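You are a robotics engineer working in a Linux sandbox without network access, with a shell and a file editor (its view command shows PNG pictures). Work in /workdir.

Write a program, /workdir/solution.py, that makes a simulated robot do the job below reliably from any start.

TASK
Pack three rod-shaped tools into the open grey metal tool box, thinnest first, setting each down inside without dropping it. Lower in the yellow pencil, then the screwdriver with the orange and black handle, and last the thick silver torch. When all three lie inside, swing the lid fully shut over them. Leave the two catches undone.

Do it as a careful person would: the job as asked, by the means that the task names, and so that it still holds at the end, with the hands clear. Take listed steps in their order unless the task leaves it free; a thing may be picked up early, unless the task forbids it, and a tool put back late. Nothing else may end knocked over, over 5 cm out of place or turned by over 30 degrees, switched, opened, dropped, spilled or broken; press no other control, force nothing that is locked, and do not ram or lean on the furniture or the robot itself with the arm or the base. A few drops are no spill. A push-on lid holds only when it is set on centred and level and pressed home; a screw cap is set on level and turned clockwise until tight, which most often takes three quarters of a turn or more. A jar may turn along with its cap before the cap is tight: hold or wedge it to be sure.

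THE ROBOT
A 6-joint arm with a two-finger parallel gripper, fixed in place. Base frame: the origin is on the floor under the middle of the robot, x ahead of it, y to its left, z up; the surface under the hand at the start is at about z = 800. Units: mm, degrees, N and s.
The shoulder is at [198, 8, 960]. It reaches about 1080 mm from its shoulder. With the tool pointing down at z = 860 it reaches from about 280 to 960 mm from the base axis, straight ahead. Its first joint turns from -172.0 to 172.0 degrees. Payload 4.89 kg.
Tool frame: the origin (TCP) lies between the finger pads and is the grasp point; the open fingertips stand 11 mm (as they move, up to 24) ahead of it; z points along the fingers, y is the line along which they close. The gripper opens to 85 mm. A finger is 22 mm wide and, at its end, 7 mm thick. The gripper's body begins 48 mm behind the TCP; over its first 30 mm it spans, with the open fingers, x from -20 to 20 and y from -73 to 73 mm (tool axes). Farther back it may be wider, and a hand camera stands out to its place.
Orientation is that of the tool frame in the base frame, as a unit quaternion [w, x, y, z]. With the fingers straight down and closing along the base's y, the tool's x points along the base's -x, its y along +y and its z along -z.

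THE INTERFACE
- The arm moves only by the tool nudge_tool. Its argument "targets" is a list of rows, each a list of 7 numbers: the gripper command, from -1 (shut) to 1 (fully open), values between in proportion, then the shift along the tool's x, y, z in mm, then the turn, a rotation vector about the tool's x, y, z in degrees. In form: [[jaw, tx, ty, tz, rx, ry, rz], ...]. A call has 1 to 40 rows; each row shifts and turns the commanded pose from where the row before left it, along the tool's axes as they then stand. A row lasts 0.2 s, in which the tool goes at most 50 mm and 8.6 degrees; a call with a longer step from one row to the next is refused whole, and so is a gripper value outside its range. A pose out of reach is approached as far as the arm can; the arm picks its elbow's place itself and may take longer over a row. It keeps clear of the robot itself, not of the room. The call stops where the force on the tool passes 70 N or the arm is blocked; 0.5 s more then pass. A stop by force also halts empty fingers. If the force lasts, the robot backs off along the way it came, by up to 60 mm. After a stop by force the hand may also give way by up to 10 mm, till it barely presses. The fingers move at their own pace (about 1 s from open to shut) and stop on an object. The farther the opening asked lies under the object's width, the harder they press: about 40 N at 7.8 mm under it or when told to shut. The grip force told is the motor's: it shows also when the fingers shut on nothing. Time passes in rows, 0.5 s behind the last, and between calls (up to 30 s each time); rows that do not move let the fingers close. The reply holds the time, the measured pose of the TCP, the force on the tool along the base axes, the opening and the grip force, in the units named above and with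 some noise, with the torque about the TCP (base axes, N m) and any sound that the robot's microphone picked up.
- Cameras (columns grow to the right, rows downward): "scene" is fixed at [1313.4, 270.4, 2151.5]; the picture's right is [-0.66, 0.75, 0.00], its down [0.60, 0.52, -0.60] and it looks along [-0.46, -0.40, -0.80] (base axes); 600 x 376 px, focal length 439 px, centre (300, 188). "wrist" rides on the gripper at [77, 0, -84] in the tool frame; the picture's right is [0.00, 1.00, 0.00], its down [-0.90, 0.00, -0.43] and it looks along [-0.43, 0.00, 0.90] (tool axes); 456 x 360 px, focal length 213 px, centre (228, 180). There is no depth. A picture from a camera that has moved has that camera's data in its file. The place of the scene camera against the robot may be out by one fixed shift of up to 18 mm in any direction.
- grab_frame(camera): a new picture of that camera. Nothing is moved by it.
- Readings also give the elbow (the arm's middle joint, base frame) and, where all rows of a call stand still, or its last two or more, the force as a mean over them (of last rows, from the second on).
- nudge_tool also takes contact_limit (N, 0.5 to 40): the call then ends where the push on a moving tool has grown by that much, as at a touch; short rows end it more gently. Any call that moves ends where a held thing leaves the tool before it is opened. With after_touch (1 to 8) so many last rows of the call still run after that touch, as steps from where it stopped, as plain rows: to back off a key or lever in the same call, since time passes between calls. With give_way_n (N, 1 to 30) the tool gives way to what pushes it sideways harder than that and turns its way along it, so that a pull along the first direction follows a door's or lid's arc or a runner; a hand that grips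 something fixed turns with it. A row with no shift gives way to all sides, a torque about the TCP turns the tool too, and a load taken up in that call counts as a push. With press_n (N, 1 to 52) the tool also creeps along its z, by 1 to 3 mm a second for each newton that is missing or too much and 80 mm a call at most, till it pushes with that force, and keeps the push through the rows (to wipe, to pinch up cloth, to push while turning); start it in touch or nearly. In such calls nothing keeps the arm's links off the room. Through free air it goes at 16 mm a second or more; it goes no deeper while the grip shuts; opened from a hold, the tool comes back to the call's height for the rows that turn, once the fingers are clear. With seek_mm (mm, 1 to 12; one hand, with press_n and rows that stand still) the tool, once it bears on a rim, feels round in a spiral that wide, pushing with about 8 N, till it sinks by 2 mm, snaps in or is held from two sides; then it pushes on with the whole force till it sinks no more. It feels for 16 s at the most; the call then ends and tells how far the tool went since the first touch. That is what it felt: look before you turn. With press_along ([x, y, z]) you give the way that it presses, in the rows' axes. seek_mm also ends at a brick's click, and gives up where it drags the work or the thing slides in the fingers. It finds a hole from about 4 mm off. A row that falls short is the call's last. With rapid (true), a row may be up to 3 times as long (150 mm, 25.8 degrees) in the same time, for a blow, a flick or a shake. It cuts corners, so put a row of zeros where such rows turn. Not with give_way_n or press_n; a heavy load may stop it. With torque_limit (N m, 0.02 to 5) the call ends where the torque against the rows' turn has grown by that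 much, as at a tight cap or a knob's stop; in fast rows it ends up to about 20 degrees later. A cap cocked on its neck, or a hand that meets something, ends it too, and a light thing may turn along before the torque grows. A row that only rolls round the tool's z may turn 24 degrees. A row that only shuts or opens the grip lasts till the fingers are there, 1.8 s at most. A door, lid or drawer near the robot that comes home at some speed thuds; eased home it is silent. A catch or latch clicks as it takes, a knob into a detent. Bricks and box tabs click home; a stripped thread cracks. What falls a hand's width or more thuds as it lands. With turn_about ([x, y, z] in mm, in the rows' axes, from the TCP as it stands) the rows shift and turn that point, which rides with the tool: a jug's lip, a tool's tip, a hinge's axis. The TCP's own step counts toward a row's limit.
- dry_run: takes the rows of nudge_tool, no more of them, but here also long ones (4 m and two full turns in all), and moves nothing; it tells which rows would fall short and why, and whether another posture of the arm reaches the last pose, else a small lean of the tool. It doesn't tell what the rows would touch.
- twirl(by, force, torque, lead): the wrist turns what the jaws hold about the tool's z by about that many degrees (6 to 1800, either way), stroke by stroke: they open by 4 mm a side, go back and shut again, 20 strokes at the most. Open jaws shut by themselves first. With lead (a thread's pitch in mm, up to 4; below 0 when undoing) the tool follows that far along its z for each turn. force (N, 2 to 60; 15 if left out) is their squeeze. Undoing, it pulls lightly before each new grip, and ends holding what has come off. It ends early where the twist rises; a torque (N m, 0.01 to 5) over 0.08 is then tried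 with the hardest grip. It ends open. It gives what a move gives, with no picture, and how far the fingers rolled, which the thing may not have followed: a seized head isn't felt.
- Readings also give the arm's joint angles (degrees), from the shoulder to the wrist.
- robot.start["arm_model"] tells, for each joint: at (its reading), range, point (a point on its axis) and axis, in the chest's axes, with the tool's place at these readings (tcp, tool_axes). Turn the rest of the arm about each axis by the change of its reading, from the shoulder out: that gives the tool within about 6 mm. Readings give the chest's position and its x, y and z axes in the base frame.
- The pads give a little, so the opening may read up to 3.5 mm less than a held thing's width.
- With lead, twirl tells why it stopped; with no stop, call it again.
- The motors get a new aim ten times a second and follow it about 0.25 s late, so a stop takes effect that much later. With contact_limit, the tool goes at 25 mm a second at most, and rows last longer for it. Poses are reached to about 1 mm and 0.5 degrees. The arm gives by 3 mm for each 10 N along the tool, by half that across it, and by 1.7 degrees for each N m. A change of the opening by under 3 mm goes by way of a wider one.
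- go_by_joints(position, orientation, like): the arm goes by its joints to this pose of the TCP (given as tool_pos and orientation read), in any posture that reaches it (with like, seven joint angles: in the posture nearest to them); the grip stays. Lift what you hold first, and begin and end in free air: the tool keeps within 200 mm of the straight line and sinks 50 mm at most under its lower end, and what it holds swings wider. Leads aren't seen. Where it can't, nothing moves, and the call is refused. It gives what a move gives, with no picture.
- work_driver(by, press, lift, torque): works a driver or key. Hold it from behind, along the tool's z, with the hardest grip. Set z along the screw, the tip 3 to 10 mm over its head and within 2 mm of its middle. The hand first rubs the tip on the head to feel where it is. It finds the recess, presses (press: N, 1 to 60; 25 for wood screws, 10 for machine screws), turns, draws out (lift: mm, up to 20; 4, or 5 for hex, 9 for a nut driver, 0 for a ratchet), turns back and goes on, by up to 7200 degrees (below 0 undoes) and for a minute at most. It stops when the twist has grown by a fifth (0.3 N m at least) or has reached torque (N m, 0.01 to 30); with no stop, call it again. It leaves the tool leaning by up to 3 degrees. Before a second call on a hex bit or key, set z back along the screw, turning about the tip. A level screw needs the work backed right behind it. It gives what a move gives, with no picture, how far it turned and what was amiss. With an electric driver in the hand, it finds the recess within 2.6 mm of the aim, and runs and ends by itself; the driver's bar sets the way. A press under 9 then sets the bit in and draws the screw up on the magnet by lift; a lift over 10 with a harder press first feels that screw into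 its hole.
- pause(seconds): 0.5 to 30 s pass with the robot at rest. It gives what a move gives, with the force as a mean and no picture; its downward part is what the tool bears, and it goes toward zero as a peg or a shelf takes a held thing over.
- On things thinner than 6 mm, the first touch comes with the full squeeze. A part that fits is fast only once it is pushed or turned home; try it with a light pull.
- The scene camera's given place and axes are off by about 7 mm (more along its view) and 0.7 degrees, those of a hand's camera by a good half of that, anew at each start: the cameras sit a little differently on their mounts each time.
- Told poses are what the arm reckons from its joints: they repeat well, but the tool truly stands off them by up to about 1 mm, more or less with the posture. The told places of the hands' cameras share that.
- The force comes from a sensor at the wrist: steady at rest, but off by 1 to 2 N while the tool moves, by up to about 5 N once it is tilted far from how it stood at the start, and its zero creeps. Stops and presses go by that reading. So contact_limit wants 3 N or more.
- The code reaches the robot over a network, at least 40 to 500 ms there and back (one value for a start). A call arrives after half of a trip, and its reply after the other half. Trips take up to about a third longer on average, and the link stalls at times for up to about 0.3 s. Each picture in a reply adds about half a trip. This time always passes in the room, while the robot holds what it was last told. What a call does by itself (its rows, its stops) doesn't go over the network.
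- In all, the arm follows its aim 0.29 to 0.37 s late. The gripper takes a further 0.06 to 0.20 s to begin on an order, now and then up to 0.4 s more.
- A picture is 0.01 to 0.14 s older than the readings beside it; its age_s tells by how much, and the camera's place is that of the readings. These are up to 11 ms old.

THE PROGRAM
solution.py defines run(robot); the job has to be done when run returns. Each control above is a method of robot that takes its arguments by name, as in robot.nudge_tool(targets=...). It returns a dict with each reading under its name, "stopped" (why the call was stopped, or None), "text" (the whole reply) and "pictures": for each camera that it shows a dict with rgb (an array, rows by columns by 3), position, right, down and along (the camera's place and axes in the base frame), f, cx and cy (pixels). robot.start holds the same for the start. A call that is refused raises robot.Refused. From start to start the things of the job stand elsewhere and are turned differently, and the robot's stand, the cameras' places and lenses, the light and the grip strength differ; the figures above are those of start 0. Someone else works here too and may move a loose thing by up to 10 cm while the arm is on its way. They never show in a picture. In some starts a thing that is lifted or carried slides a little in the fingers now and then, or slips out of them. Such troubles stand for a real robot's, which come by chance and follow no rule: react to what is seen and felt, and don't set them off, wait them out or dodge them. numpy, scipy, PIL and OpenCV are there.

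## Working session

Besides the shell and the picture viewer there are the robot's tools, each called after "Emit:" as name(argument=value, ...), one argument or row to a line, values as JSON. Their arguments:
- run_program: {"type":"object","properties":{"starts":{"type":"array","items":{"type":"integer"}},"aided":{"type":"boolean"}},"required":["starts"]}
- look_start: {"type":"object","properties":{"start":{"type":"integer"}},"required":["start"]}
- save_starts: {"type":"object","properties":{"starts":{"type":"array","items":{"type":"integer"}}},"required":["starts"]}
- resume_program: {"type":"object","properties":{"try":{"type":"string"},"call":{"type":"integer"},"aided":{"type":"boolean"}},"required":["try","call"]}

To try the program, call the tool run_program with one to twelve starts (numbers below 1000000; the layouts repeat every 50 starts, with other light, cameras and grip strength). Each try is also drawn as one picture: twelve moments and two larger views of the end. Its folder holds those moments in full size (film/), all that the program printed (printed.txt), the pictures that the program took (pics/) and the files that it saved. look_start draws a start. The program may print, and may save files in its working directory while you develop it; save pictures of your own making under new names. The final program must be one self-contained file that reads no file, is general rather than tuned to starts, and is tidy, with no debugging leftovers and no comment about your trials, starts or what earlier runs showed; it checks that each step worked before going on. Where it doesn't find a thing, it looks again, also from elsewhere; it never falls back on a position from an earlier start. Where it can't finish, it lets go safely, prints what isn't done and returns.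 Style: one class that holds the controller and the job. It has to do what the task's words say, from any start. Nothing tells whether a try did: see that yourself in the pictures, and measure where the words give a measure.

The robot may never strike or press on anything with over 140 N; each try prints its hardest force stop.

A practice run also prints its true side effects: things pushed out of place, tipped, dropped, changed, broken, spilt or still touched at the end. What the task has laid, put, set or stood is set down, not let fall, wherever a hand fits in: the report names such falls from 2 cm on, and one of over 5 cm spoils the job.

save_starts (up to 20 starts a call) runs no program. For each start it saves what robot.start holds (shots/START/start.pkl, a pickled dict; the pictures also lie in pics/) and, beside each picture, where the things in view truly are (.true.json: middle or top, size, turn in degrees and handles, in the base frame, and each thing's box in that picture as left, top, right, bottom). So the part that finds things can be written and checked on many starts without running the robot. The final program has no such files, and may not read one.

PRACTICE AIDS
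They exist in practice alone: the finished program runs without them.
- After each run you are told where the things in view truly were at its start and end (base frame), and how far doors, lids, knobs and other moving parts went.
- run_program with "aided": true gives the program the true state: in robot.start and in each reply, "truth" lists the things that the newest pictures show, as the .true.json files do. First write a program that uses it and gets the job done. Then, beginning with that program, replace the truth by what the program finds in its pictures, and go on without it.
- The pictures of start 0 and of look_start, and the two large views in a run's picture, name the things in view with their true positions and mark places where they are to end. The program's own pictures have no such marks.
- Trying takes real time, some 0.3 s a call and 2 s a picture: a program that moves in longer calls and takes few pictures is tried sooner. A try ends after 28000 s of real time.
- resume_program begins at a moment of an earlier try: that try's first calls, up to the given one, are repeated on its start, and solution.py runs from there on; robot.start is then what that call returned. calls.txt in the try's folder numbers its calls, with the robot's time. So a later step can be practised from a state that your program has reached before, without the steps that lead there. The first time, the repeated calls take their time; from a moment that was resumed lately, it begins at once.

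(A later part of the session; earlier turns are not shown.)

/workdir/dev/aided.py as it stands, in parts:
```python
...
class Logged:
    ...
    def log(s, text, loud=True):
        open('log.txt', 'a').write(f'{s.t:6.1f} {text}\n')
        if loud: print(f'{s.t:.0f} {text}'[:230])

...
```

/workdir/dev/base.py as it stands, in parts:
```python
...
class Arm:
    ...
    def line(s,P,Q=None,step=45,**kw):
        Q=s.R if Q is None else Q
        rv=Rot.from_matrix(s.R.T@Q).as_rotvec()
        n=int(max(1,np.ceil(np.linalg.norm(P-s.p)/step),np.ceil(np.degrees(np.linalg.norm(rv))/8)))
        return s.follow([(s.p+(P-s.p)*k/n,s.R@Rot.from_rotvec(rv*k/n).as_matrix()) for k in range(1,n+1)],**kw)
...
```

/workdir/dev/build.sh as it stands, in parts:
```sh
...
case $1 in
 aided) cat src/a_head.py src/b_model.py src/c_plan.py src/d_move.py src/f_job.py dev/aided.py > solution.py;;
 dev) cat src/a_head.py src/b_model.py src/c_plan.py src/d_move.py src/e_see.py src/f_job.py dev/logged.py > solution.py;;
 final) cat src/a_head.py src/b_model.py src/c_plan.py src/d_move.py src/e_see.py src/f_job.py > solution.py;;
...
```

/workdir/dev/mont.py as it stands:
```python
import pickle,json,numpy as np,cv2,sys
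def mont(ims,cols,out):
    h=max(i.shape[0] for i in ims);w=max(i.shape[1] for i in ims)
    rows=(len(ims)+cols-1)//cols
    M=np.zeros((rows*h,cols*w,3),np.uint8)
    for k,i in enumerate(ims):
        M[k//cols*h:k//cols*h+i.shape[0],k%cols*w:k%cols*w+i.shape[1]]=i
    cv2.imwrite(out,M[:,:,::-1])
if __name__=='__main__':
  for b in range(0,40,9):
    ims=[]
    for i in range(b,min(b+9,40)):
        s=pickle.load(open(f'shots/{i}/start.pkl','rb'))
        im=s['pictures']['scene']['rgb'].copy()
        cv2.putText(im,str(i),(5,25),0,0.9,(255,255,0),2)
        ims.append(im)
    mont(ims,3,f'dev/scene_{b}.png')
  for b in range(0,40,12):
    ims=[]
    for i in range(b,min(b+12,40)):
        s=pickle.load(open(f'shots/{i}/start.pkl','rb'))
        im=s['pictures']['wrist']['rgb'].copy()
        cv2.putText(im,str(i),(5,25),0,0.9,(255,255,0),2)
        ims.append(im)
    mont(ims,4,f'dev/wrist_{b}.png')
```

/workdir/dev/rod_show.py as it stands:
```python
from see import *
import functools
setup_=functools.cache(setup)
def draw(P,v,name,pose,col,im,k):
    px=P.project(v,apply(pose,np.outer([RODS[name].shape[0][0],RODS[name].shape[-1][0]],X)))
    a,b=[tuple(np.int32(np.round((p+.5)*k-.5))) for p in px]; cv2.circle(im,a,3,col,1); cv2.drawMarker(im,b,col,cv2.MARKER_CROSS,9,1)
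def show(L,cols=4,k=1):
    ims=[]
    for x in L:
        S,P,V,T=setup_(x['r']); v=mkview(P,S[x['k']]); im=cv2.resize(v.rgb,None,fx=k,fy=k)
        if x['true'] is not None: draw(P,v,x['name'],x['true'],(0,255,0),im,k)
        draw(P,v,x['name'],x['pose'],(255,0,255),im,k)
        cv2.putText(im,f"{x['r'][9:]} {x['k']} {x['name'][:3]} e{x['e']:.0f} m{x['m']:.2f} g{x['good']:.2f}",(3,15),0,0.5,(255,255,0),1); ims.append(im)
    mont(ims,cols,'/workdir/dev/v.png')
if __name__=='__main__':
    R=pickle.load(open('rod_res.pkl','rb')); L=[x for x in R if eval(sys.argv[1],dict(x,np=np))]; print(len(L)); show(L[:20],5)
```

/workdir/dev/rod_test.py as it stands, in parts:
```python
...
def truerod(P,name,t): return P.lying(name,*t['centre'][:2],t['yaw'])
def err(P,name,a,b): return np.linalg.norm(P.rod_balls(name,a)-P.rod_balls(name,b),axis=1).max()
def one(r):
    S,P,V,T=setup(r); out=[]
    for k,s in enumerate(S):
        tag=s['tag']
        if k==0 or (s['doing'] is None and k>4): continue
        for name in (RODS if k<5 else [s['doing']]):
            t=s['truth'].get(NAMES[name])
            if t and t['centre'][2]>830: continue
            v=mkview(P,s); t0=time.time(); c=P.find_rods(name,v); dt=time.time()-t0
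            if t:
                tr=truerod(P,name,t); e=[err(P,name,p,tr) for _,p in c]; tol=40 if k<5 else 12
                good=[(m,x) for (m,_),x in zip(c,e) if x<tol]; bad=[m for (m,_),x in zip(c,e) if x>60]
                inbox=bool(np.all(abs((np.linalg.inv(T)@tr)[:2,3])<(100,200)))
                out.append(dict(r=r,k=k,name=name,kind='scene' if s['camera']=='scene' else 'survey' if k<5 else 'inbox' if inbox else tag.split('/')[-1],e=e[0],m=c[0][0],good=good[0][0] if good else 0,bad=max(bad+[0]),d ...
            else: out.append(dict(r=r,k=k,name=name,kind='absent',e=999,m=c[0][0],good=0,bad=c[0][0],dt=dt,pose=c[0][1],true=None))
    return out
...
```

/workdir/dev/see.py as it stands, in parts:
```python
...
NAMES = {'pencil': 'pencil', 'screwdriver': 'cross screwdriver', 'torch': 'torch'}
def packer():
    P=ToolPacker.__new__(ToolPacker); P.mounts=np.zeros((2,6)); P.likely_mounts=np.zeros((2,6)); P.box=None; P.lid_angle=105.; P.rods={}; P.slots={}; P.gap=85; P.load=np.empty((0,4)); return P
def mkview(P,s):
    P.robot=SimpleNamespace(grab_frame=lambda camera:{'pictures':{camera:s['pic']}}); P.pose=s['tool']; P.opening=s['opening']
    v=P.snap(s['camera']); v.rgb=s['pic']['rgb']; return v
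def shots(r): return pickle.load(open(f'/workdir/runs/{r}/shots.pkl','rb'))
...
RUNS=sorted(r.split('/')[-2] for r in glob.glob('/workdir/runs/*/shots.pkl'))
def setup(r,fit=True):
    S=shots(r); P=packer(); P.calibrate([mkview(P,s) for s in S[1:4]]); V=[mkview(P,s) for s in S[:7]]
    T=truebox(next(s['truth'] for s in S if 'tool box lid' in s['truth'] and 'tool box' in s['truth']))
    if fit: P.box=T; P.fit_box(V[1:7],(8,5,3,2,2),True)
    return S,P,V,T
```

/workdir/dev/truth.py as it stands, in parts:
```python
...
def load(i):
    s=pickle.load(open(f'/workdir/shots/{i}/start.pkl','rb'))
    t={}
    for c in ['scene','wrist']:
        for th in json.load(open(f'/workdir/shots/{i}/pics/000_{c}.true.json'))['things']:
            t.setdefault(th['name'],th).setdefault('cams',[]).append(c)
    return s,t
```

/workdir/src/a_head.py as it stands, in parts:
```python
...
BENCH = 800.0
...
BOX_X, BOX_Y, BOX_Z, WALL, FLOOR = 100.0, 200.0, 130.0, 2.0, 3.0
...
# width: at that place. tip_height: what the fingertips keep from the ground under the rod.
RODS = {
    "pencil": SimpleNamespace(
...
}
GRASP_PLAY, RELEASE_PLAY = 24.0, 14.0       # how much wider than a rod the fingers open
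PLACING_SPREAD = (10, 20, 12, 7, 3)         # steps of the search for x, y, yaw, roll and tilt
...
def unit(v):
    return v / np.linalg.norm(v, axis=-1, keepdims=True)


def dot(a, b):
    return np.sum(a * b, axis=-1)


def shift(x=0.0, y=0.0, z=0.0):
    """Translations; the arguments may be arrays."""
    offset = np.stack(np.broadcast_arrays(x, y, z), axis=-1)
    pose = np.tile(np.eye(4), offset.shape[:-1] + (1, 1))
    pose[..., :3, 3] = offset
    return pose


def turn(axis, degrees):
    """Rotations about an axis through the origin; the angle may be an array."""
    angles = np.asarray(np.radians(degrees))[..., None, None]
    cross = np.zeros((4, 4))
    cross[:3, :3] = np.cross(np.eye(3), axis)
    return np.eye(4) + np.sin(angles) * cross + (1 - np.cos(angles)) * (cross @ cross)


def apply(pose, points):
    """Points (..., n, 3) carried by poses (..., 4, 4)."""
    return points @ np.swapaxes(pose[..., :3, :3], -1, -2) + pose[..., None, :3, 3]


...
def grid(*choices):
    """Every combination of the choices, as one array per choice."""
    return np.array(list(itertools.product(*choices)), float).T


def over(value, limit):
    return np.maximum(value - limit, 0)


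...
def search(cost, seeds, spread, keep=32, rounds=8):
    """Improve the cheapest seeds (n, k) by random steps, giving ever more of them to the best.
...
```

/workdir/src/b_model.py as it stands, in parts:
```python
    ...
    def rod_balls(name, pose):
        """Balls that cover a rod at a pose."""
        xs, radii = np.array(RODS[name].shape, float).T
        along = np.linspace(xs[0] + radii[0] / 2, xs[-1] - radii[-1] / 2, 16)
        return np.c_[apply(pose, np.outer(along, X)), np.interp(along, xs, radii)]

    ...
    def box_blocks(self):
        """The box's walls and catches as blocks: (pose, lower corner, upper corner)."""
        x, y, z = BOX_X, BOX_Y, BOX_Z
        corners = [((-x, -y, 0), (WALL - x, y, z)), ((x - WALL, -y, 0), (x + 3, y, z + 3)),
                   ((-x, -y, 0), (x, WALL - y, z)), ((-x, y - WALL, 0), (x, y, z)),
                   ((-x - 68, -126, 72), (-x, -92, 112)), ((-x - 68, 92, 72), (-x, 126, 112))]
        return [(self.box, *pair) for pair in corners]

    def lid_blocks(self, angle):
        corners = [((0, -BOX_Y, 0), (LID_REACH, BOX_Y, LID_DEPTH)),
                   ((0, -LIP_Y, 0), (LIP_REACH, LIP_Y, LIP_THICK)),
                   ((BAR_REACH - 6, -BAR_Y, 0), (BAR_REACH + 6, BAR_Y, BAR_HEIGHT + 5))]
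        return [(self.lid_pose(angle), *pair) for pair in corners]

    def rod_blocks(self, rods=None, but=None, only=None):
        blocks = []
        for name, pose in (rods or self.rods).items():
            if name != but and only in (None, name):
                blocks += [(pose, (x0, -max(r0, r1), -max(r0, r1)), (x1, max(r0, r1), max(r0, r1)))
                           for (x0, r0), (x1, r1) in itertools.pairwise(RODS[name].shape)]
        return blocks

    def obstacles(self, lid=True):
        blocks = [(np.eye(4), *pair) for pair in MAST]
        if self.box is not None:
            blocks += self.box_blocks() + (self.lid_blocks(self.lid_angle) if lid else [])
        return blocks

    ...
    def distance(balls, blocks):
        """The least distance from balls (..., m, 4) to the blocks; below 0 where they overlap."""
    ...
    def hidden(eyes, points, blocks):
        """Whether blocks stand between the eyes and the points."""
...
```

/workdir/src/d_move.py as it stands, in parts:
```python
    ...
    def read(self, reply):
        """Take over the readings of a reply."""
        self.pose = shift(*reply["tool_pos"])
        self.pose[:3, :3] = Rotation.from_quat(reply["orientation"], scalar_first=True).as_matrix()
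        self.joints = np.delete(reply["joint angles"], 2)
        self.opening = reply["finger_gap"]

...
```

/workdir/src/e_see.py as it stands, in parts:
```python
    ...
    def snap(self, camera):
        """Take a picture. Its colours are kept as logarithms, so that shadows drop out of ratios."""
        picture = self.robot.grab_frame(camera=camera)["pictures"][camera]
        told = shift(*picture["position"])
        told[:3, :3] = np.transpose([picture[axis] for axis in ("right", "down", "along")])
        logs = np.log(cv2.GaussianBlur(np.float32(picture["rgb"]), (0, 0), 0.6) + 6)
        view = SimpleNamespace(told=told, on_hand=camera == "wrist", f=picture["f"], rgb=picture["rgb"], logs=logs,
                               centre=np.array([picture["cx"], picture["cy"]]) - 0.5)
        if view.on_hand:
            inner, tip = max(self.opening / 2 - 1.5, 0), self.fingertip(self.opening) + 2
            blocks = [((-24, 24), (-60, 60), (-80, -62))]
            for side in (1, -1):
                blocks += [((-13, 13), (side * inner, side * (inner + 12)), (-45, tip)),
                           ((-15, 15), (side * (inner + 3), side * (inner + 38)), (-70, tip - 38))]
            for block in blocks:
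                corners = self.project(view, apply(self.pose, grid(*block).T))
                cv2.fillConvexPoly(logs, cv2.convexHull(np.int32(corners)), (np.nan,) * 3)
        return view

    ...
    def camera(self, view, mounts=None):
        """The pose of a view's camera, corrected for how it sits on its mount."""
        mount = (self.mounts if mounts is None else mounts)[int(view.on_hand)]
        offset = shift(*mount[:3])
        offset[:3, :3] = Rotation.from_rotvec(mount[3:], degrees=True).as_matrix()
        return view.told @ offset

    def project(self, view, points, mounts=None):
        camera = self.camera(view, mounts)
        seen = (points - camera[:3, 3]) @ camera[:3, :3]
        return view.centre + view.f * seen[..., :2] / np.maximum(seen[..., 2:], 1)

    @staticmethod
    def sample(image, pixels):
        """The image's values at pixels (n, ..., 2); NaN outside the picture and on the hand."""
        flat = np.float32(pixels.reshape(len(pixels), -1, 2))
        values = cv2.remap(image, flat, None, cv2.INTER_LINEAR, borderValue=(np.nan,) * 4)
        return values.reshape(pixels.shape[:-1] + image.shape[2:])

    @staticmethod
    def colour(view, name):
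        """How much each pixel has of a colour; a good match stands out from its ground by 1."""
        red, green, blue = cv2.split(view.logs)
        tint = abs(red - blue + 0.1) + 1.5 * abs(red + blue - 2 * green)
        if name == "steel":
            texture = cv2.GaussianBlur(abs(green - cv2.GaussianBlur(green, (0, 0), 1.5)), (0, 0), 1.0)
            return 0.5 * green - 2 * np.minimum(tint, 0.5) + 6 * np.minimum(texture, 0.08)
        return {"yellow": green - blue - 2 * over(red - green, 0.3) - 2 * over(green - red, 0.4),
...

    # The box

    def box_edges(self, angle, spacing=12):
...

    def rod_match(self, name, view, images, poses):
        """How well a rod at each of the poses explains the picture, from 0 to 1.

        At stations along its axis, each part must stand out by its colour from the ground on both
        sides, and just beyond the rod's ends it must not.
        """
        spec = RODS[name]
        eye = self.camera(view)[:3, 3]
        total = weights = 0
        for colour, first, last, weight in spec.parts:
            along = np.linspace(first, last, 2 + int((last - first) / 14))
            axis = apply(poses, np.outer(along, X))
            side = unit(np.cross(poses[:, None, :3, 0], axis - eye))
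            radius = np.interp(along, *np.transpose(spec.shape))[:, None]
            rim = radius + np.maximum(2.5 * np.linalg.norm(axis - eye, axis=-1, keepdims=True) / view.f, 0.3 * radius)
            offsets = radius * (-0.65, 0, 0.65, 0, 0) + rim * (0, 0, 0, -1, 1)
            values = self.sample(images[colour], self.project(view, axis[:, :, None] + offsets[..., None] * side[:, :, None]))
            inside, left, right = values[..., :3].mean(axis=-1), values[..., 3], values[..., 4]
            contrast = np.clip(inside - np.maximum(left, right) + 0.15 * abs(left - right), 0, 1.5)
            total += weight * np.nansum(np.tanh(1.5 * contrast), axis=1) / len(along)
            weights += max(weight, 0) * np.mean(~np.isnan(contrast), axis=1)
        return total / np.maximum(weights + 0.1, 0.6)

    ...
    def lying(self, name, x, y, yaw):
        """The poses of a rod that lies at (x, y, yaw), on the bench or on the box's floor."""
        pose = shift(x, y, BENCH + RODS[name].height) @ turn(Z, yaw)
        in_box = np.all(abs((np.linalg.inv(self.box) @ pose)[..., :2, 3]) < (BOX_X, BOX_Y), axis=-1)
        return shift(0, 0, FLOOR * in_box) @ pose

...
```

View /workdir/dev/v.png

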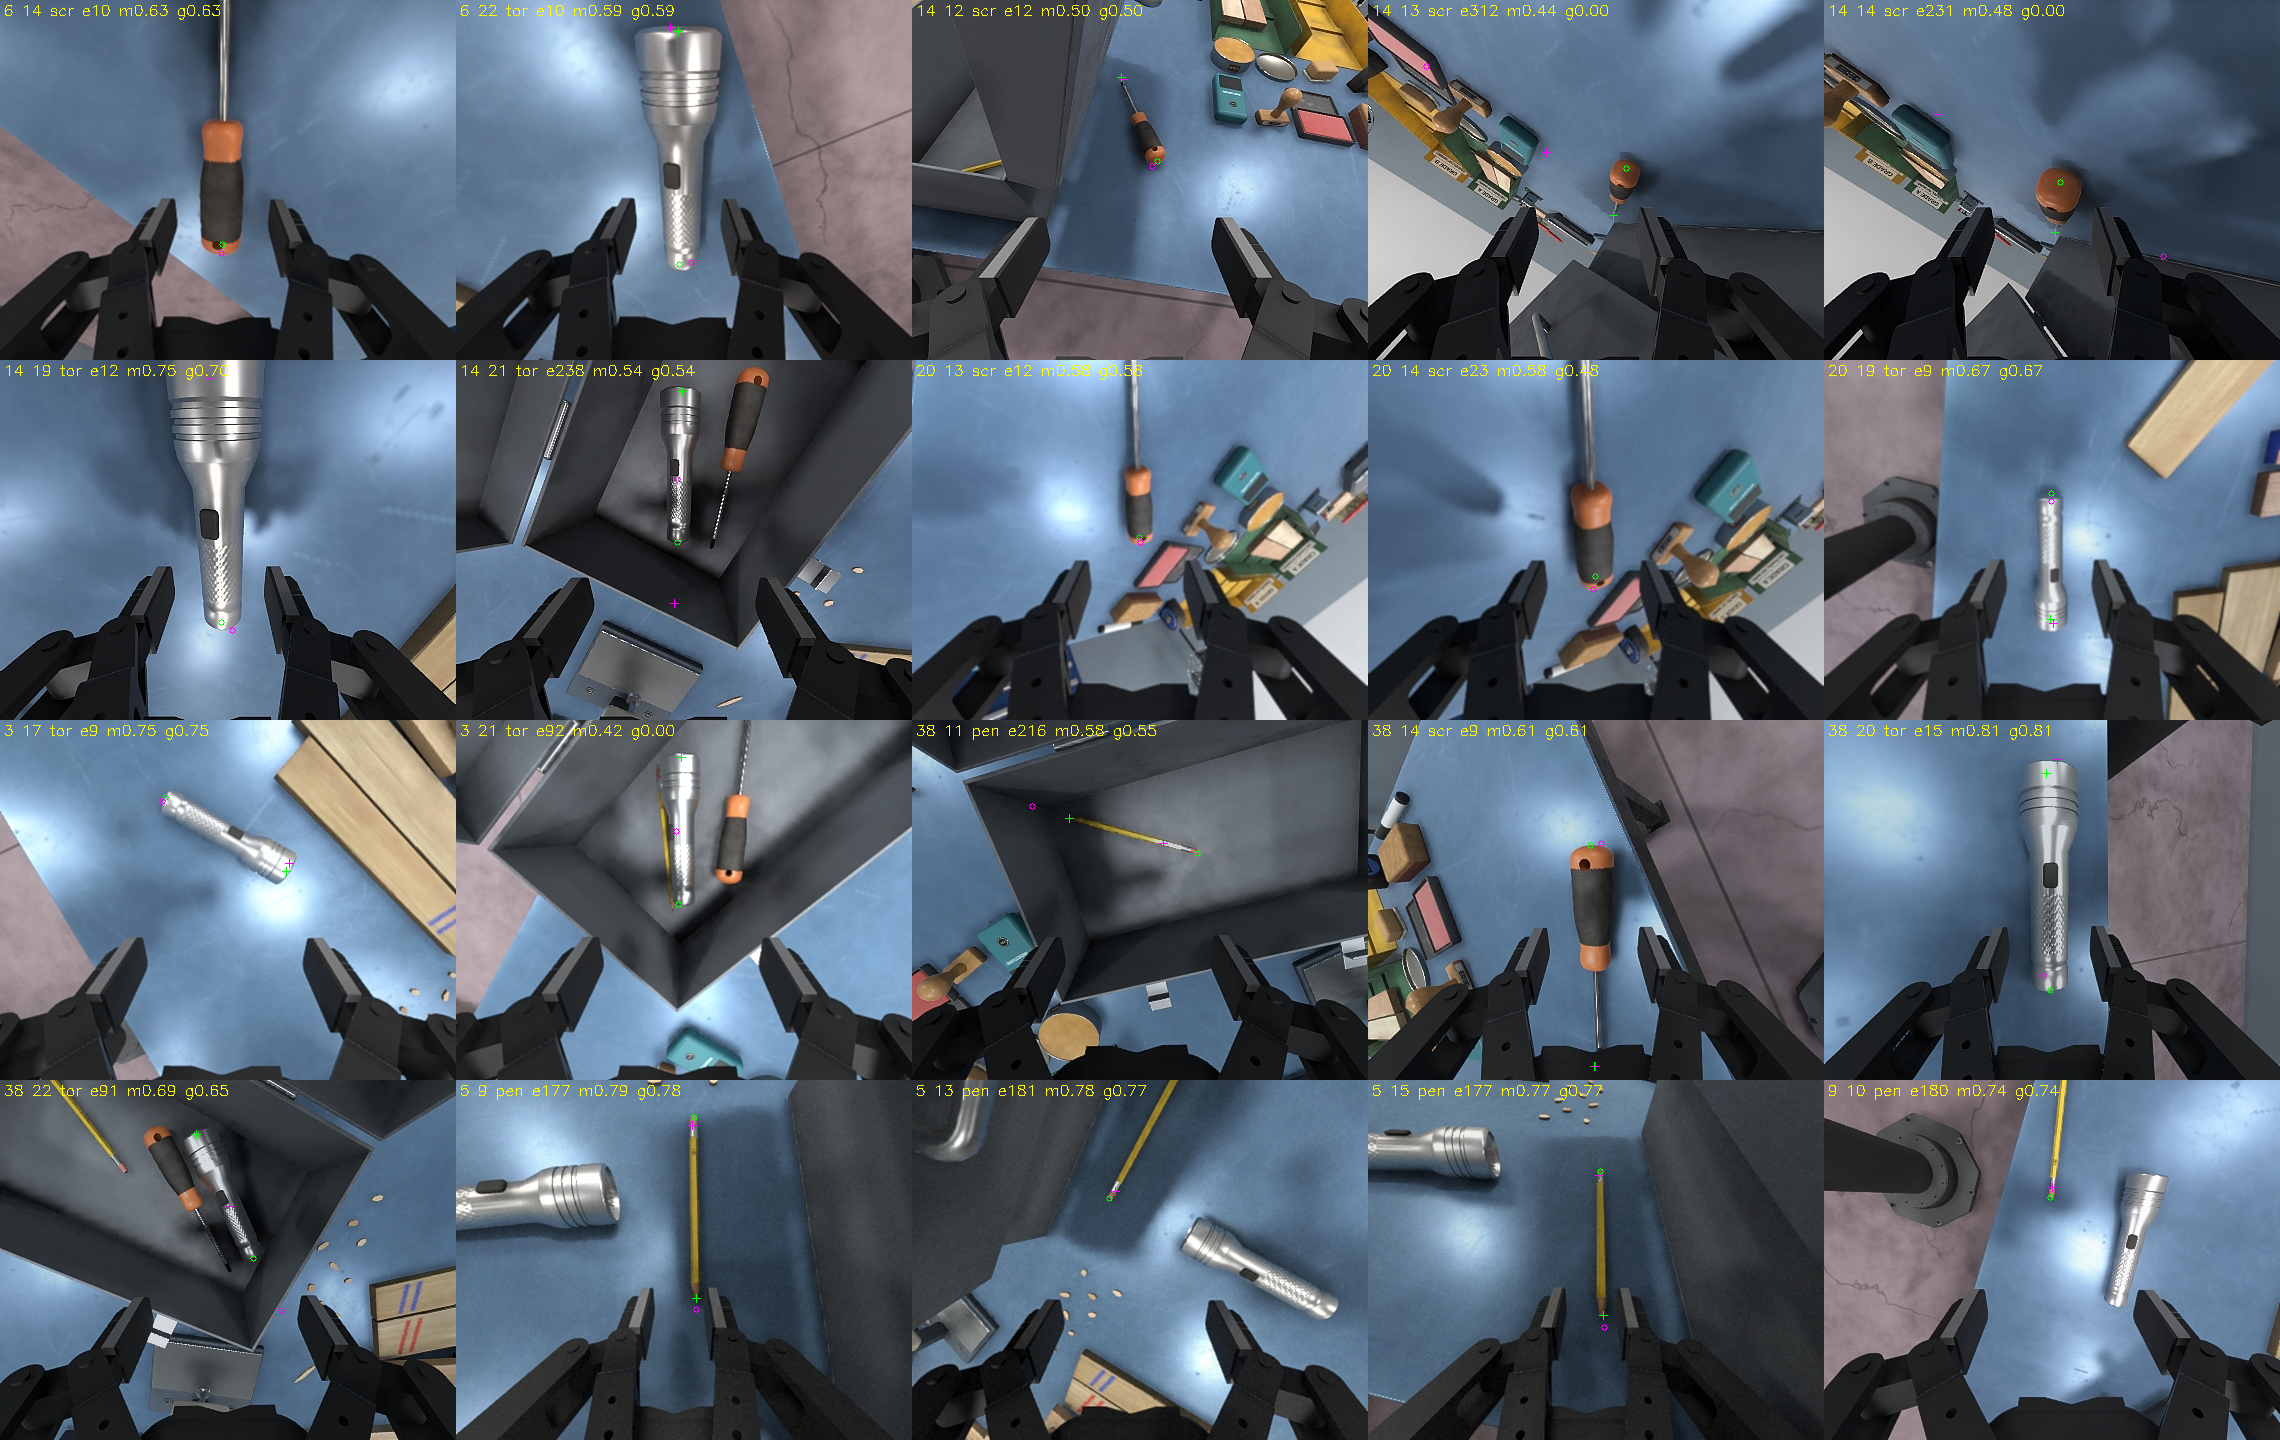

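```bash
cd /workdir/dev; cat > stats.py <<'E'
from see import *
from collections import defaultdict
from multiprocessing import Pool
def one(r):
    S,P,V,T=setup(r); D=defaultdict(list)
    for v in V[5:7]:
        pts=apply(T,grid((-60,-30,0,30,60),(-150,-75,0,75,150),(3,)).T); ok=~P.hidden(P.camera(v)[:3,3],pts,P.obstacles()); D['boxfloor'].append(P.sample(v.logs,P.project(v,pts)[None])[0][ok])
    for k,s in enumerate(S[7:],7):
        name=s['doing']
        if not name: continue
        t=s['truth'].get(NAMES[name])
        if not t or t['centre'][2]>830: continue
        v=mkview(P,s); tr=P.lying(name,*t['centre'][:2],t['yaw']); eye=P.camera(v)[:3,3]
        if abs(unit(tr[:3,3]-eye)@tr[:3,0])>0.6: continue
        inbox=bool(np.all(abs((np.linalg.inv(T)@tr)[:2,3])<(100,200)))
        side=unit(np.cross(tr[:3,0],tr[:3,3]-eye))
        def get(a,b,offs):
            p=apply(tr,np.outer(np.linspace(a,b,12),X))[:,None]+np.array(offs)[:,None]*side; p=p.reshape(-1,3)
            return P.sample(v.logs,P.project(v,p)[None])[0][~P.hidden(eye,p,P.obstacles())]
        for key,a,b,offs in {'pencil':[('yellow',-55,60,(0,)),('eraser',-83,-80,(0,))],'screwdriver':[('orange',-15,-3,(-5,0,5)),('black',-75,-30,(-7,0,7)),('shaft',20,80,(0,))],'torch':[('tail',-75,-20,(-9,-4,0,4,9)),('head',45,78,(-15,-7,0,7,15))]}[name]:
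            D[key+'_in'*inbox].append(get(a,b,offs))
        D['ground'+'_in'*inbox].append(get(-80,80,(-32,32)))
    return {k:np.vstack(v) for k,v in D.items()}
if __name__=='__main__':
    R=Pool(2).map(one,RUNS,1); pickle.dump(R,open('stats.pkl','wb'))
    for key in sorted({k for d in R for k in d}):
        A=np.vstack([d[key] for d in R if key in d]); A=A[~np.isnan(A[:,0])]
        f=lambda a:np.percentile(a,[2,15,50,85,98]).round(2)
        print(f'{key:10s} G',f(A[:,1]),'R-G',f(A[:,0]-A[:,1]),'B-G',f(A[:,2]-A[:,1]))
    print(np.array([np.nanmedian(d['boxfloor'][:,[0,2]]-d['boxfloor'][:,1:2],axis=0) for d in R]).round(2).T)
    print(np.array([np.nanmedian(d['ground'][:,[0,2]]-d['ground'][:,1:2],axis=0) for d in R]).round(2).T)
E
OMP_NUM_THREADS=1 python3 stats.py
python3 - <<'E'
from see import *
ims=[]
for r,k in (('009_start6',7),('010_start3',13),('010_start38',19),('010_start3',12),('010_start3',17),('010_start9',8)):
  S,P,V,T=setup(r); s=S[k]; name=s['doing']; t=s['truth'][NAMES[name]]; v=mkview(P,s); tr=P.lying(name,*t['centre'][:2],t['yaw']); eye=P.camera(v)[:3,3]
  side=unit(np.cross(tr[:3,0],tr[:3,3]-eye)); xs=np.arange(-115,115,.25); ys=np.arange(-28,28,.25)
  p=apply(tr,np.outer(xs,X))[None]+ys[:,None,None]*side
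  im=np.uint8(np.nan_to_num(P.sample(np.float32(v.rgb),P.project(v,p))))
  for x in range(-110,111,10): cv2.line(im,((x+115)*4,0),((x+115)*4,14 if x%50 else 30),(255,255,0),1)
  for y in range(-20,21,10): cv2.line(im,(0,(y+28)*4),(20,(y+28)*4),(255,255,0),1)
  ims.append(im)
mont(ims,2,'v.png')
E
```

```text
black      G [3.99 4.14 4.34 4.52 4.63] R-G [-0.01  0.01  0.03  0.06  0.09] B-G [-0.07 -0.05 -0.03 -0.01  0.02]
black_in   G [3.48 3.9  4.16 4.34 4.41] R-G [-0.    0.01  0.03  0.06  0.07] B-G [-0.06 -0.05 -0.03 -0.01  0.  ]
boxfloor   G [4.51 4.7  4.85 4.99 5.13] R-G [-0.07 -0.06 -0.03 -0.01  0.01] B-G [-0.12  0.02  0.04  0.07  0.09]
eraser     G [4.55 4.68 4.89 5.13 5.22] R-G [0.26 0.33 0.37 0.42 0.45] B-G [-0.18 -0.05 -0.02  0.    0.04]
eraser_in  G [3.17 3.27 4.72 4.85 4.86] R-G [0.32 0.33 0.41 0.44 0.47] B-G [-0.04 -0.03 -0.03 -0.02 -0.01]
ground     G [4.27 4.54 4.85 5.18 5.49] R-G [-0.28 -0.26 -0.23 -0.19  0.08] B-G [0.03 0.16 0.2  0.23 0.25]
ground_in  G [3.16 3.86 4.66 4.92 5.04] R-G [-0.09 -0.06 -0.03 -0.01  0.  ] B-G [0.   0.03 0.04 0.06 0.09]
head       G [4.64 4.85 5.11 5.5  5.56] R-G [-0.16 -0.04 -0.    0.01  0.03] B-G [-0.13 -0.01  0.01  0.04  0.15]
head_in    G [4.04 4.36 4.99 5.48 5.56] R-G [-0.07 -0.03  0.    0.02  0.03] B-G [-0.02 -0.01  0.01  0.03  0.05]
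orange     G [4.49 4.74 4.92 5.11 5.23] R-G [0.29 0.37 0.45 0.5  0.53] B-G [-0.46 -0.43 -0.37 -0.3  -0.23]
orange_in  G [4.65 4.74 4.9  5.01 5.13] R-G [0.36 0.4  0.45 0.49 0.52] B-G [-0.46 -0.43 -0.38 -0.3  -0.24]
shaft      G [4.36 4.71 4.95 5.19 5.41] R-G [-0.24 -0.12 -0.03 -0.    0.02] B-G [-0.01  0.01  0.04  0.13  0.2 ]
shaft_in   G [3.86 4.38 4.68 5.04 5.24] R-G [-0.07 -0.05 -0.02  0.01  0.02] B-G [-0.01  0.01  0.02  0.05  0.08]
tail       G [4.75 4.96 5.25 5.48 5.56] R-G [-0.08 -0.04 -0.01  0.02  0.03] B-G [-0.08 -0.01  0.01  0.03  0.09]
tail_in    G [3.9  4.37 4.89 5.41 5.56] R-G [-0.08 -0.04 -0.    0.01  0.04] B-G [-0.07 -0.01  0.01  0.04  0.06]
yellow     G [4.75 4.91 5.13 5.37 5.53] R-G [0.01 0.1  0.14 0.16 0.18] B-G [-1.19 -1.02 -0.9  -0.75 -0.08]
yellow_in  G [3.84 4.31 4.96 5.21 5.36] R-G [-0.01  0.12  0.14  0.16  0.19] B-G [-1.1  -1.   -0.9  -0.75 -0.04]
[[-0.01 -0.02 -0.05 -0.04 -0.06 -0.03 -0.02 -0.02 -0.04 -0.05 -0.02 -0.05
  -0.01 -0.07 -0.03 -0.02 -0.06  0.01 -0.03]
 [ 0.02  0.04  0.07  0.04  0.05  0.02  0.04  0.03  0.02  0.08  0.04  0.06
   0.05  0.06  0.05 -0.12  0.07  0.02  0.06]]
[[-0.21 -0.23 -0.25 -0.24 -0.27 -0.24 -0.23 -0.22 -0.25 -0.25 -0.23 -0.26
  -0.22 -0.27 -0.23 -0.23 -0.27 -0.19 -0.24]
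 [ 0.2   0.21  0.23  0.2   0.22  0.2   0.2   0.2   0.19  0.25  0.2   0.22
   0.23  0.22  0.21  0.06  0.23  0.18  0.23]]
```

View /workdir/dev/v.png

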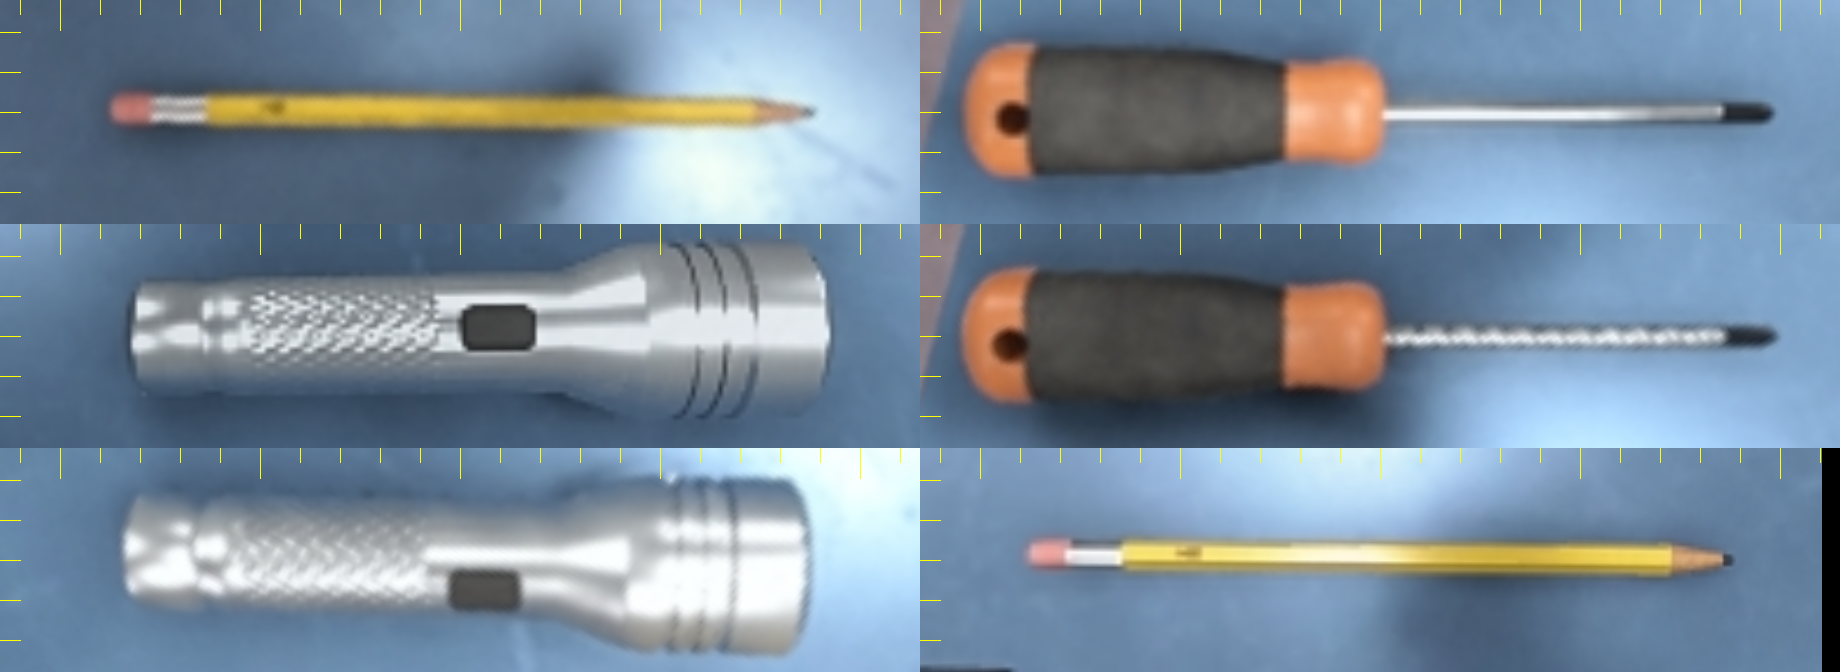

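```bash
cd /workdir/dev; cat > cast.py <<'E'
from see import *
import json
def bench(ims):
    L=np.log(np.vstack([cv2.GaussianBlur(np.float32(i),(0,0),1.5).reshape(-1,3) for i in ims])+6); L=L[(L[:,1]>4.3)&(L.max(1)<5.4)]
    c=L[:,[0,2]]-L[:,1:2]; H,e1,e2=np.histogram2d(*c.T,bins=(np.arange(-.38,-.1,.01),np.arange(-.02,.42,.01))); H=ndimage.gaussian_filter(H,1.5)
    i,j=np.unravel_index(H.argmax(),H.shape); return np.array([e1[i],e2[j]])+.005
A=[]
for i in range(60):
    s=pickle.load(open(f'/workdir/shots/{i}/start.pkl','rb')); t=json.load(open(f'/workdir/shots/{i}/pics/000_scene.true.json'))
    t=t if isinstance(t,list) else t.get('things',t); t={x['name']:x for x in t}
    P=packer(); v=mkview(P,dict(pic=s['pictures']['scene'],camera='scene',tool=None,opening=85)); c=t['tool box']['centre']
    g=P.sample(v.logs,P.project(v,np.array(c)+grid((-30,0,30),(-30,0,30),(0,30)).T)[None])[0]; g=np.nanmedian(g[:,[0,2]]-g[:,1:2],axis=0)
    w=np.float32(s['pictures']['wrist']['rgb'])[290:].reshape(-1,3); w=np.log(w[w.mean(1)<50].mean(0)+6)
    A.append(np.r_[g,bench([v.rgb]),w[[0,2]]-w[1]])
A=np.array(A); print(np.percentile(A,[0,3,15,50,85,97,100],axis=0).round(2)); print('scene bench-box',np.percentile(A[:,2:4]-A[:,:2],[0,5,50,95,100],axis=0).round(2).T)
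R=pickle.load(open('stats.pkl','rb')); B=[]
for r,d in zip(RUNS,R):
    S=shots(r); w=np.float32(np.max([S[k]['pic']['rgb'] for k in (1,2,3)],axis=0))[290:].reshape(-1,3); w=np.log(w[w.mean(1)<50].mean(0)+6)
    g=np.nanmedian(d['boxfloor'][:,[0,2]]-d['boxfloor'][:,1:2],axis=0); B.append(np.r_[w[[0,2]]-w[1]-g,bench([S[k]['pic']['rgb'] for k in (1,2,3)])-g])
print(np.percentile(B,[0,5,50,95,100],axis=0).round(2).T)
E
python3 cast.py
```

```text
[[-0.1   0.01 -0.28  0.06 -0.09 -0.05]
 [-0.09  0.02 -0.28  0.08 -0.07 -0.03]
 [-0.07  0.03 -0.26  0.18 -0.03 -0.  ]
 [-0.05  0.06 -0.24  0.2   0.    0.03]
 [-0.03  0.09 -0.19  0.24  0.04  0.05]
 [-0.    0.1  -0.1   0.25  0.06  0.09]
 [ 0.04  0.13 -0.1   0.26  0.08  0.13]]
scene bench-box [[-0.21 -0.21 -0.2  -0.02 -0.01]
 [-0.01 -0.    0.16  0.17  0.17]]
[[ 0.03  0.04  0.04  0.05  0.05]
 [-0.05 -0.04 -0.02 -0.01 -0.  ]
 [-0.22 -0.21 -0.21 -0.2  -0.2 ]
 [ 0.15  0.15  0.16  0.17  0.17]]
```

```bash
cd /workdir/dev; cat > cast.py <<'E'
from see import *
import json
def dark(im,q):
    L=np.log(cv2.GaussianBlur(np.float32(im),(0,0),0.6)+6).reshape(-1,3); m=L.max(1); L=L[m<np.percentile(m,q)]; return np.median(L[:,[0,2]]-L[:,1:2],axis=0)
A=[]
for i in range(60):
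    s=pickle.load(open(f'/workdir/shots/{i}/start.pkl','rb')); t=json.load(open(f'/workdir/shots/{i}/pics/000_scene.true.json'))
    t=t if isinstance(t,list) else t.get('things',t); t={x['name']:x for x in t}
    P=packer(); v=mkview(P,dict(pic=s['pictures']['scene'],camera='scene',tool=None,opening=85)); c=t['tool box']['centre']
    g=P.sample(v.logs,P.project(v,np.array(c)+grid((-30,0,30),(-30,0,30),(0,30)).T)[None])[0]; g=np.nanmedian(g[:,[0,2]]-g[:,1:2],axis=0)
    A.append(np.concatenate([dark(v.rgb,q)-g for q in (3,8,14)]))
print(np.percentile(A,[0,5,50,95,100],axis=0).round(2).T)
R=pickle.load(open('stats.pkl','rb')); B=[]
for r,d in zip(RUNS,R):
    S=shots(r); g=np.nanmedian(d['boxfloor'][:,[0,2]]-d['boxfloor'][:,1:2],axis=0)
    B+=[np.concatenate([dark(s['pic']['rgb'],q)-g for q in (3,8,14)]) for s in S if s['camera']=='wrist']
print(np.percentile(B,[0,5,50,95,100],axis=0).round(2).T)
E
python3 cast.py
```

```text
[[ 0.02  0.04  0.05  0.09  0.1 ]
 [-0.04 -0.03 -0.02 -0.    0.  ]
 [-0.06  0.01  0.04  0.05  0.07]
 [-0.05 -0.04 -0.02 -0.01 -0.  ]
 [-0.07 -0.01  0.03  0.04  0.05]
 [-0.05 -0.04 -0.02 -0.    0.  ]]
[[-0.05  0.    0.03  0.05  0.06]
 [-0.08 -0.03 -0.02  0.02  0.08]
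 [-0.05  0.    0.03  0.05  0.06]
 [-0.06 -0.03 -0.02  0.02  0.06]
 [-0.06  0.    0.03  0.05  0.06]
 [-0.06 -0.03 -0.02  0.02  0.08]]
```

```bash
cd /workdir; python3 - <<'E'
s=open('src/e_see.py').read()
s=s.replace('''        """Take a picture. Its colours are kept as logarithms, so that shadows drop out of ratios."""''','''        """Take a picture, with the hand masked out.

        Its colours are kept as logarithms, so that shadows drop out of their differences, and are
        balanced on its darkest parts, which are the robot's own.
        """''')
s=s.replace('''        view = SimpleNamespace(told=told''','''        darkest = (logs[-60:] if camera == "wrist" else logs).reshape(-1, 3)
        darkest = darkest[np.argsort(darkest.max(axis=1))[:len(darkest) // 10]]
        logs -= np.median(darkest - darkest[:, 1:2], axis=0)
        view = SimpleNamespace(told=told''')
old=s[s.index("    @staticmethod\n    def colour("):s.index("    # The box\n")]
new='''    @staticmethod
    def colour(view, name):
        """How much each pixel has of a colour; a good match stands out from its ground by about 1."""
        red, green, blue = cv2.split(view.logs)
        tint = abs(red - blue + 0.04) + 1.5 * abs(red + blue - 2 * green)
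        texture = cv2.GaussianBlur(abs(green - cv2.GaussianBlur(green, (0, 0), 1.5)), (0, 0), 1.0)
        return {"yellow": over(green - blue, -0.1) - 3 * over(red - green, 0.25) - 3 * over(green - red, 0.3),
                "orange": np.clip(3 * (red - green) - 4 * over(blue - green, -0.15) * (red > green), 0, 1.2),
                "pink": np.clip(3 * (red - green), 0, 1),
                "black": -1.2 * blue - 2 * np.minimum(tint, 0.3),
                "steel": 0.3 * green - 2.5 * np.minimum(tint, 0.3) + 8 * np.minimum(texture, 0.06),
                "grey": np.clip(2 - 5 * tint, 0, 1) * (green < 5.3),
                "bench": np.clip(5 * (blue - red - 0.1) + 4 * over(green, 5.2) * (blue >= red), 0, 1)}[name]

'''
s=s.replace(old,new)
old=s[s.index("    def rod_match("):]
new='''    def rod_match(self, name, view, image, poses):
        """How well a rod at each of the poses explains the picture, from 0 to 1.

        Each part must stand out by its colour from free ground on both sides, and the first part's
        colour must not go on beyond the rod's ends.
        """
        spec = RODS[name]
        eye, heading = self.camera(view)[:3, 3], poses[:, None, :3, 0]

        def cross_sections(along):
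            axis = poses[:, None, :3, 3] + along[..., None] * heading
            side = unit(np.cross(heading, axis - eye))
            radius = np.interp(along, *np.transpose(spec.shape))[..., None]
            blur = np.maximum(1.5 * np.linalg.norm(axis - eye, axis=-1, keepdims=True) / view.f, 1.2)
            across = np.concatenate([over(radius, blur) * (-1, -0.5, 0, 0.5, 1), (radius + blur) * (-1, 1),
                                     (1.3 * radius + 2 * blur) * (-1, 1)], axis=-1)
            facing = radius * np.cross(side, heading) * (0.6, 0.9, 1, 0.9, 0.6, 0, 0, 0, 0)[0]
            points = axis[:, :, None] + across[..., None] * side[:, :, None]
            return self.sample(image, self.project(view, points))

        def stands_out(values):
            inside, left, right = values[..., :5].mean(-1), values[..., 5::2].mean(-1), values[..., 6::2].mean(-1)
            return np.tanh(1.8 * over(inside - np.maximum(left, right) + 0.25 * abs(left - right), 0))

        match = 1
        for colour, first, last, weight in spec.parts:
            values = cross_sections(np.linspace(first, last, 2 + int((last - first) / 14)))
            part = stands_out(values[..., spec.colours.index(colour)]) * (0.3 + 0.7 * values[..., 5:, -1].mean(-1))
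            match *= (0.03 + np.nan_to_num(part, nan=UNSEEN).mean(axis=1)) ** weight
        for (x, radius), outward in ((spec.shape[0], -1), (spec.shape[-1], 1)):
            cosine = abs(dot(unit(poses[:, None, :3, 3] + x * heading - eye), heading))
            margin = radius * np.minimum(cosine / np.sqrt(1 - cosine ** 2), 3) + (3, 8, 16)
            beyond = stands_out(cross_sections(x + outward * margin)[..., 0])
            match *= 1 - 0.35 * np.nan_to_num(beyond, nan=UNSEEN).mean(axis=1)
        return match

    def rod_image(self, name, view):
        """A picture in the rod's colours and, last, as free ground; NaN where the box hides that.

        Also gives the place on the bench that each pixel looks at.
        """
        camera = self.camera(view)
        rows, columns = np.indices(view.logs.shape[:2])
        rays = np.dstack([(np.dstack([columns, rows]) - view.centre) / view.f, np.ones(rows.shape)]) @ camera[:3, :3].T
        spots = camera[:3, 3] + rays * ((BENCH + RODS[name].height - camera[2, 3]) / np.minimum(rays[..., 2:], -0.01))
        image = np.dstack([self.colour(view, colour) for colour in (*RODS[name].colours, "bench")])
        image[self.in_box(spots), -1] = 1
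        image[self.hidden(camera[:3, 3], spots, self.box_blocks() + self.lid_blocks(self.lid_angle))] = np.nan
        return image, spots

    def in_box(self, points):
        return np.all(abs((points - self.box[:3, 3]) @ self.box[:3, :2]) < (BOX_X, BOX_Y), axis=-1)

    def lying(self, name, x, y, yaw):
        """The poses of a rod that lies at (x, y, yaw), on the bench or on the box's floor."""
        pose = shift(x, y, BENCH + RODS[name].height) @ turn(Z, yaw)
        return shift(0, 0, FLOOR * self.in_box(pose[..., :3, 3])) @ pose

    def find_rods(self, name, view):
        """The likeliest poses of a rod in a picture, with their matches, best first."""
        image, spots = self.rod_image(name, view)
        _, first, last, _ = RODS[name].parts[0]
        main = np.nan_to_num(image[..., 0], nan=np.nanmedian(image[..., 0]))
        size = 2 * int(2.5 * RODS[name].width * view.f / (view.told[2, 3] - BENCH)) + 7
        odds = np.clip(cv2.morphologyEx(main, cv2.MORPH_TOPHAT, np.ones((size, size))) - 0.2, 1e-6, 1)
        odds *= (0.02 + cv2.blur(np.nan_to_num(image[..., -1]), (size, size))) ** 2
        odds *= abs(np.hypot(spots[..., 0], spots[..., 1]) - 700) < 500
        random = np.random.default_rng(0)
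        spots = random.choice(spots.reshape(-1, 3), 12000, p=np.float64(odds).ravel() / np.float64(odds).sum())
        yaw = random.uniform(0, 360, len(spots))
        middles = (shift(*spots.T) @ turn(Z, yaw) @ shift(-(first + last) / 2))[:, :2, 3]
        places, costs = search(lambda *place: -self.rod_match(name, view, image, self.lying(name, *place)),
                               np.c_[middles, yaw], (8, 8, 4), keep=48, rounds=12)
        return list(zip(-costs, self.lying(name, *places.T)))
'''
new=new.replace("            facing = radius * np.cross(side, heading) * (0.6, 0.9, 1, 0.9, 0.6, 0, 0, 0, 0)[0]\n","")
s=s.replace(old,new)
open('src/e_see.py','w').write(s)
s=open('src/a_head.py').read()
old=s[s.index("RODS = {"):s.index("GRASP_PLAY,")]
new='''# parts: (colour, first x, last x, weight in the match).
RODS = {
    "pencil": SimpleNamespace(
        height=4.0, width=8.0, hold=(-74, 0, 62), most_roll=8, tip_height=1.0,
        shape=[(-86, 4), (86, 4)], colours=("yellow", "pink"),
        parts=[("yellow", -61, 72, 0.92), ("pink", -85, -79, 0.08)]),
    "screwdriver": SimpleNamespace(
        height=15.5, width=31.0, hold=(-88, -48, -20), most_roll=32, tip_height=3.0,
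        shape=[(-103, 12), (-92, 16), (-50, 16), (-24, 12.5), (0, 13), (1, 3), (99, 3)], colours=("orange", "black", "steel"),
        parts=[("orange", -20, -4, 0.35), ("orange", -98, -91, 0.2), ("black", -82, -30, 0.3), ("steel", 12, 82, 0.15)]),
    "torch": SimpleNamespace(
        height=19.0, width=27.0, hold=(-68, -10, 5), most_roll=32, tip_height=4.0,
        shape=[(-83, 14), (24, 14), (47, 21), (85, 21)], colours=("steel",),
        parts=[("steel", -80, -6, 0.5), ("steel", 24, 82, 0.5)]),
}
UNSEEN = 0.35                               # the match that a hidden part counts for
'''
s=s.replace(old,new)
open('src/a_head.py','w').write(s)
s=open('dev/rod_test.py').read()
s=s.replace("def err(P,name,a,b): return np.linalg.norm(P.rod_balls(name,a)-P.rod_balls(name,b),axis=1).max()","def err(P,name,a,b): return min(np.linalg.norm(P.rod_balls(name,a)-P.rod_balls(name,b@turn(Z,f)),axis=1).max() for f in ((0,180) if name=='pencil' else (0,)))")
s=s.replace("bad=[m for (m,_),x in zip(c,e) if x>60]","bad=[m for m,p in c if P.distance(P.rod_balls(name,p),P.rod_blocks({name:tr}))>15]")
s=s.replace("            if t:\n","""            if t:
                tr=truerod(P,name,t); img=P.rod_image(name,v)[0]; vis=np.mean(~np.isnan(P.sample(img[...,0].copy(),P.project(v,P.rod_balls(name,tr)[:,:3])[None])))
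                if vis<0.1: t=None
            if t:
""")
s=s.replace("'scene' if s['camera']=='scene' else","'partly' if vis<0.7 else 'scene' if s['camera']=='scene' else").replace("kind='absent'","kind='absent'+('_far' if k<5 else '')")
open('dev/rod_test.py','w').write(s)
E
cd dev; time OMP_NUM_THREADS=1 python3 rod_test.py
```

```text
pencil absent_far 16 right 0 e [999. 999.] good [0. 0. 0.] bad [0.36 0.38 0.38] dt 0.45
pencil inbox 6 right 6 e [1.2 1.7] good [0.71 0.78 0.9 ] bad [0. 0. 0.] dt 0.49
pencil partly 11 right 6 e [ 5.2 69.2] good [0.   0.   0.42] bad [0.   0.33 0.38] dt 0.46
pencil scene 19 right 18 e [ 3.5 12. ] good [0.   0.48 0.6 ] bad [0.33 0.37 0.38] dt 0.53
pencil snap 40 right 40 e [1.5 2.9] good [0.46 0.71 0.81] bad [0. 0. 0.] dt 0.46
pencil survey 33 right 27 e [  2.6 735.9] good [0.   0.06 0.52] bad [0.31 0.38 0.4 ] dt 0.44
screwdriver absent 1 right 0 e [999. 999.] good [0. 0. 0.] bad [0.38 0.38 0.38] dt 0.57
screwdriver absent_far 26 right 0 e [999. 999.] good [0. 0. 0.] bad [0.38 0.42 0.52] dt 0.49
screwdriver inbox 6 right 6 e [1.9 5.6] good [0.54 0.55 0.61] bad [0.   0.19 0.38] dt 0.52
screwdriver partly 9 right 2 e [ 10.9 500.7] good [0.   0.   0.47] bad [0.35 0.41 0.41] dt 0.52
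screwdriver scene 15 right 15 e [ 5.8 10.6] good [0.45 0.8  0.89] bad [0.   0.36 0.43] dt 0.56
screwdriver snap 29 right 24 e [ 4.5 10.6] good [0.   0.65 0.9 ] bad [0.   0.4  0.44] dt 0.52
screwdriver survey 26 right 24 e [ 5.9 11.5] good [0.5  0.71 0.84] bad [0.   0.41 0.49] dt 0.51
torch absent_far 23 right 0 e [999. 999.] good [0. 0. 0.] bad [0.47 0.82 0.84] dt 0.43
torch inbox 5 right 3 e [  7.8 179.8] good [0.   0.   0.48] bad [0.38 0.39 0.39] dt 0.45
torch partly 6 right 0 e [ 326.2 1027.6] good [0.  0.  0.2] bad [0.49 0.59 0.59] dt 0.43
torch scene 19 right 18 e [ 7.2 18.5] good [0.48 0.8  0.85] bad [0.56 0.65 0.72] dt 0.49
torch snap 33 right 31 e [3.4 5.9] good [0.44 0.6  0.83] bad [0.   0.   0.38] dt 0.46
torch survey 28 right 27 e [ 8.  14.2] good [0.7  0.76 0.85] bad [0.   0.61 0.66] dt 0.42
real	2m4.345s
user	3m54.945s
sys	0m7.393s
```

```bash
cd /workdir/dev; python3 rod_show.py "(kind in ('snap','inbox') and e>8) or (name=='torch' and e>60 and m>0.6) or (name=='pencil' and kind in('survey','scene') and e>60)"
```

```text
24
```

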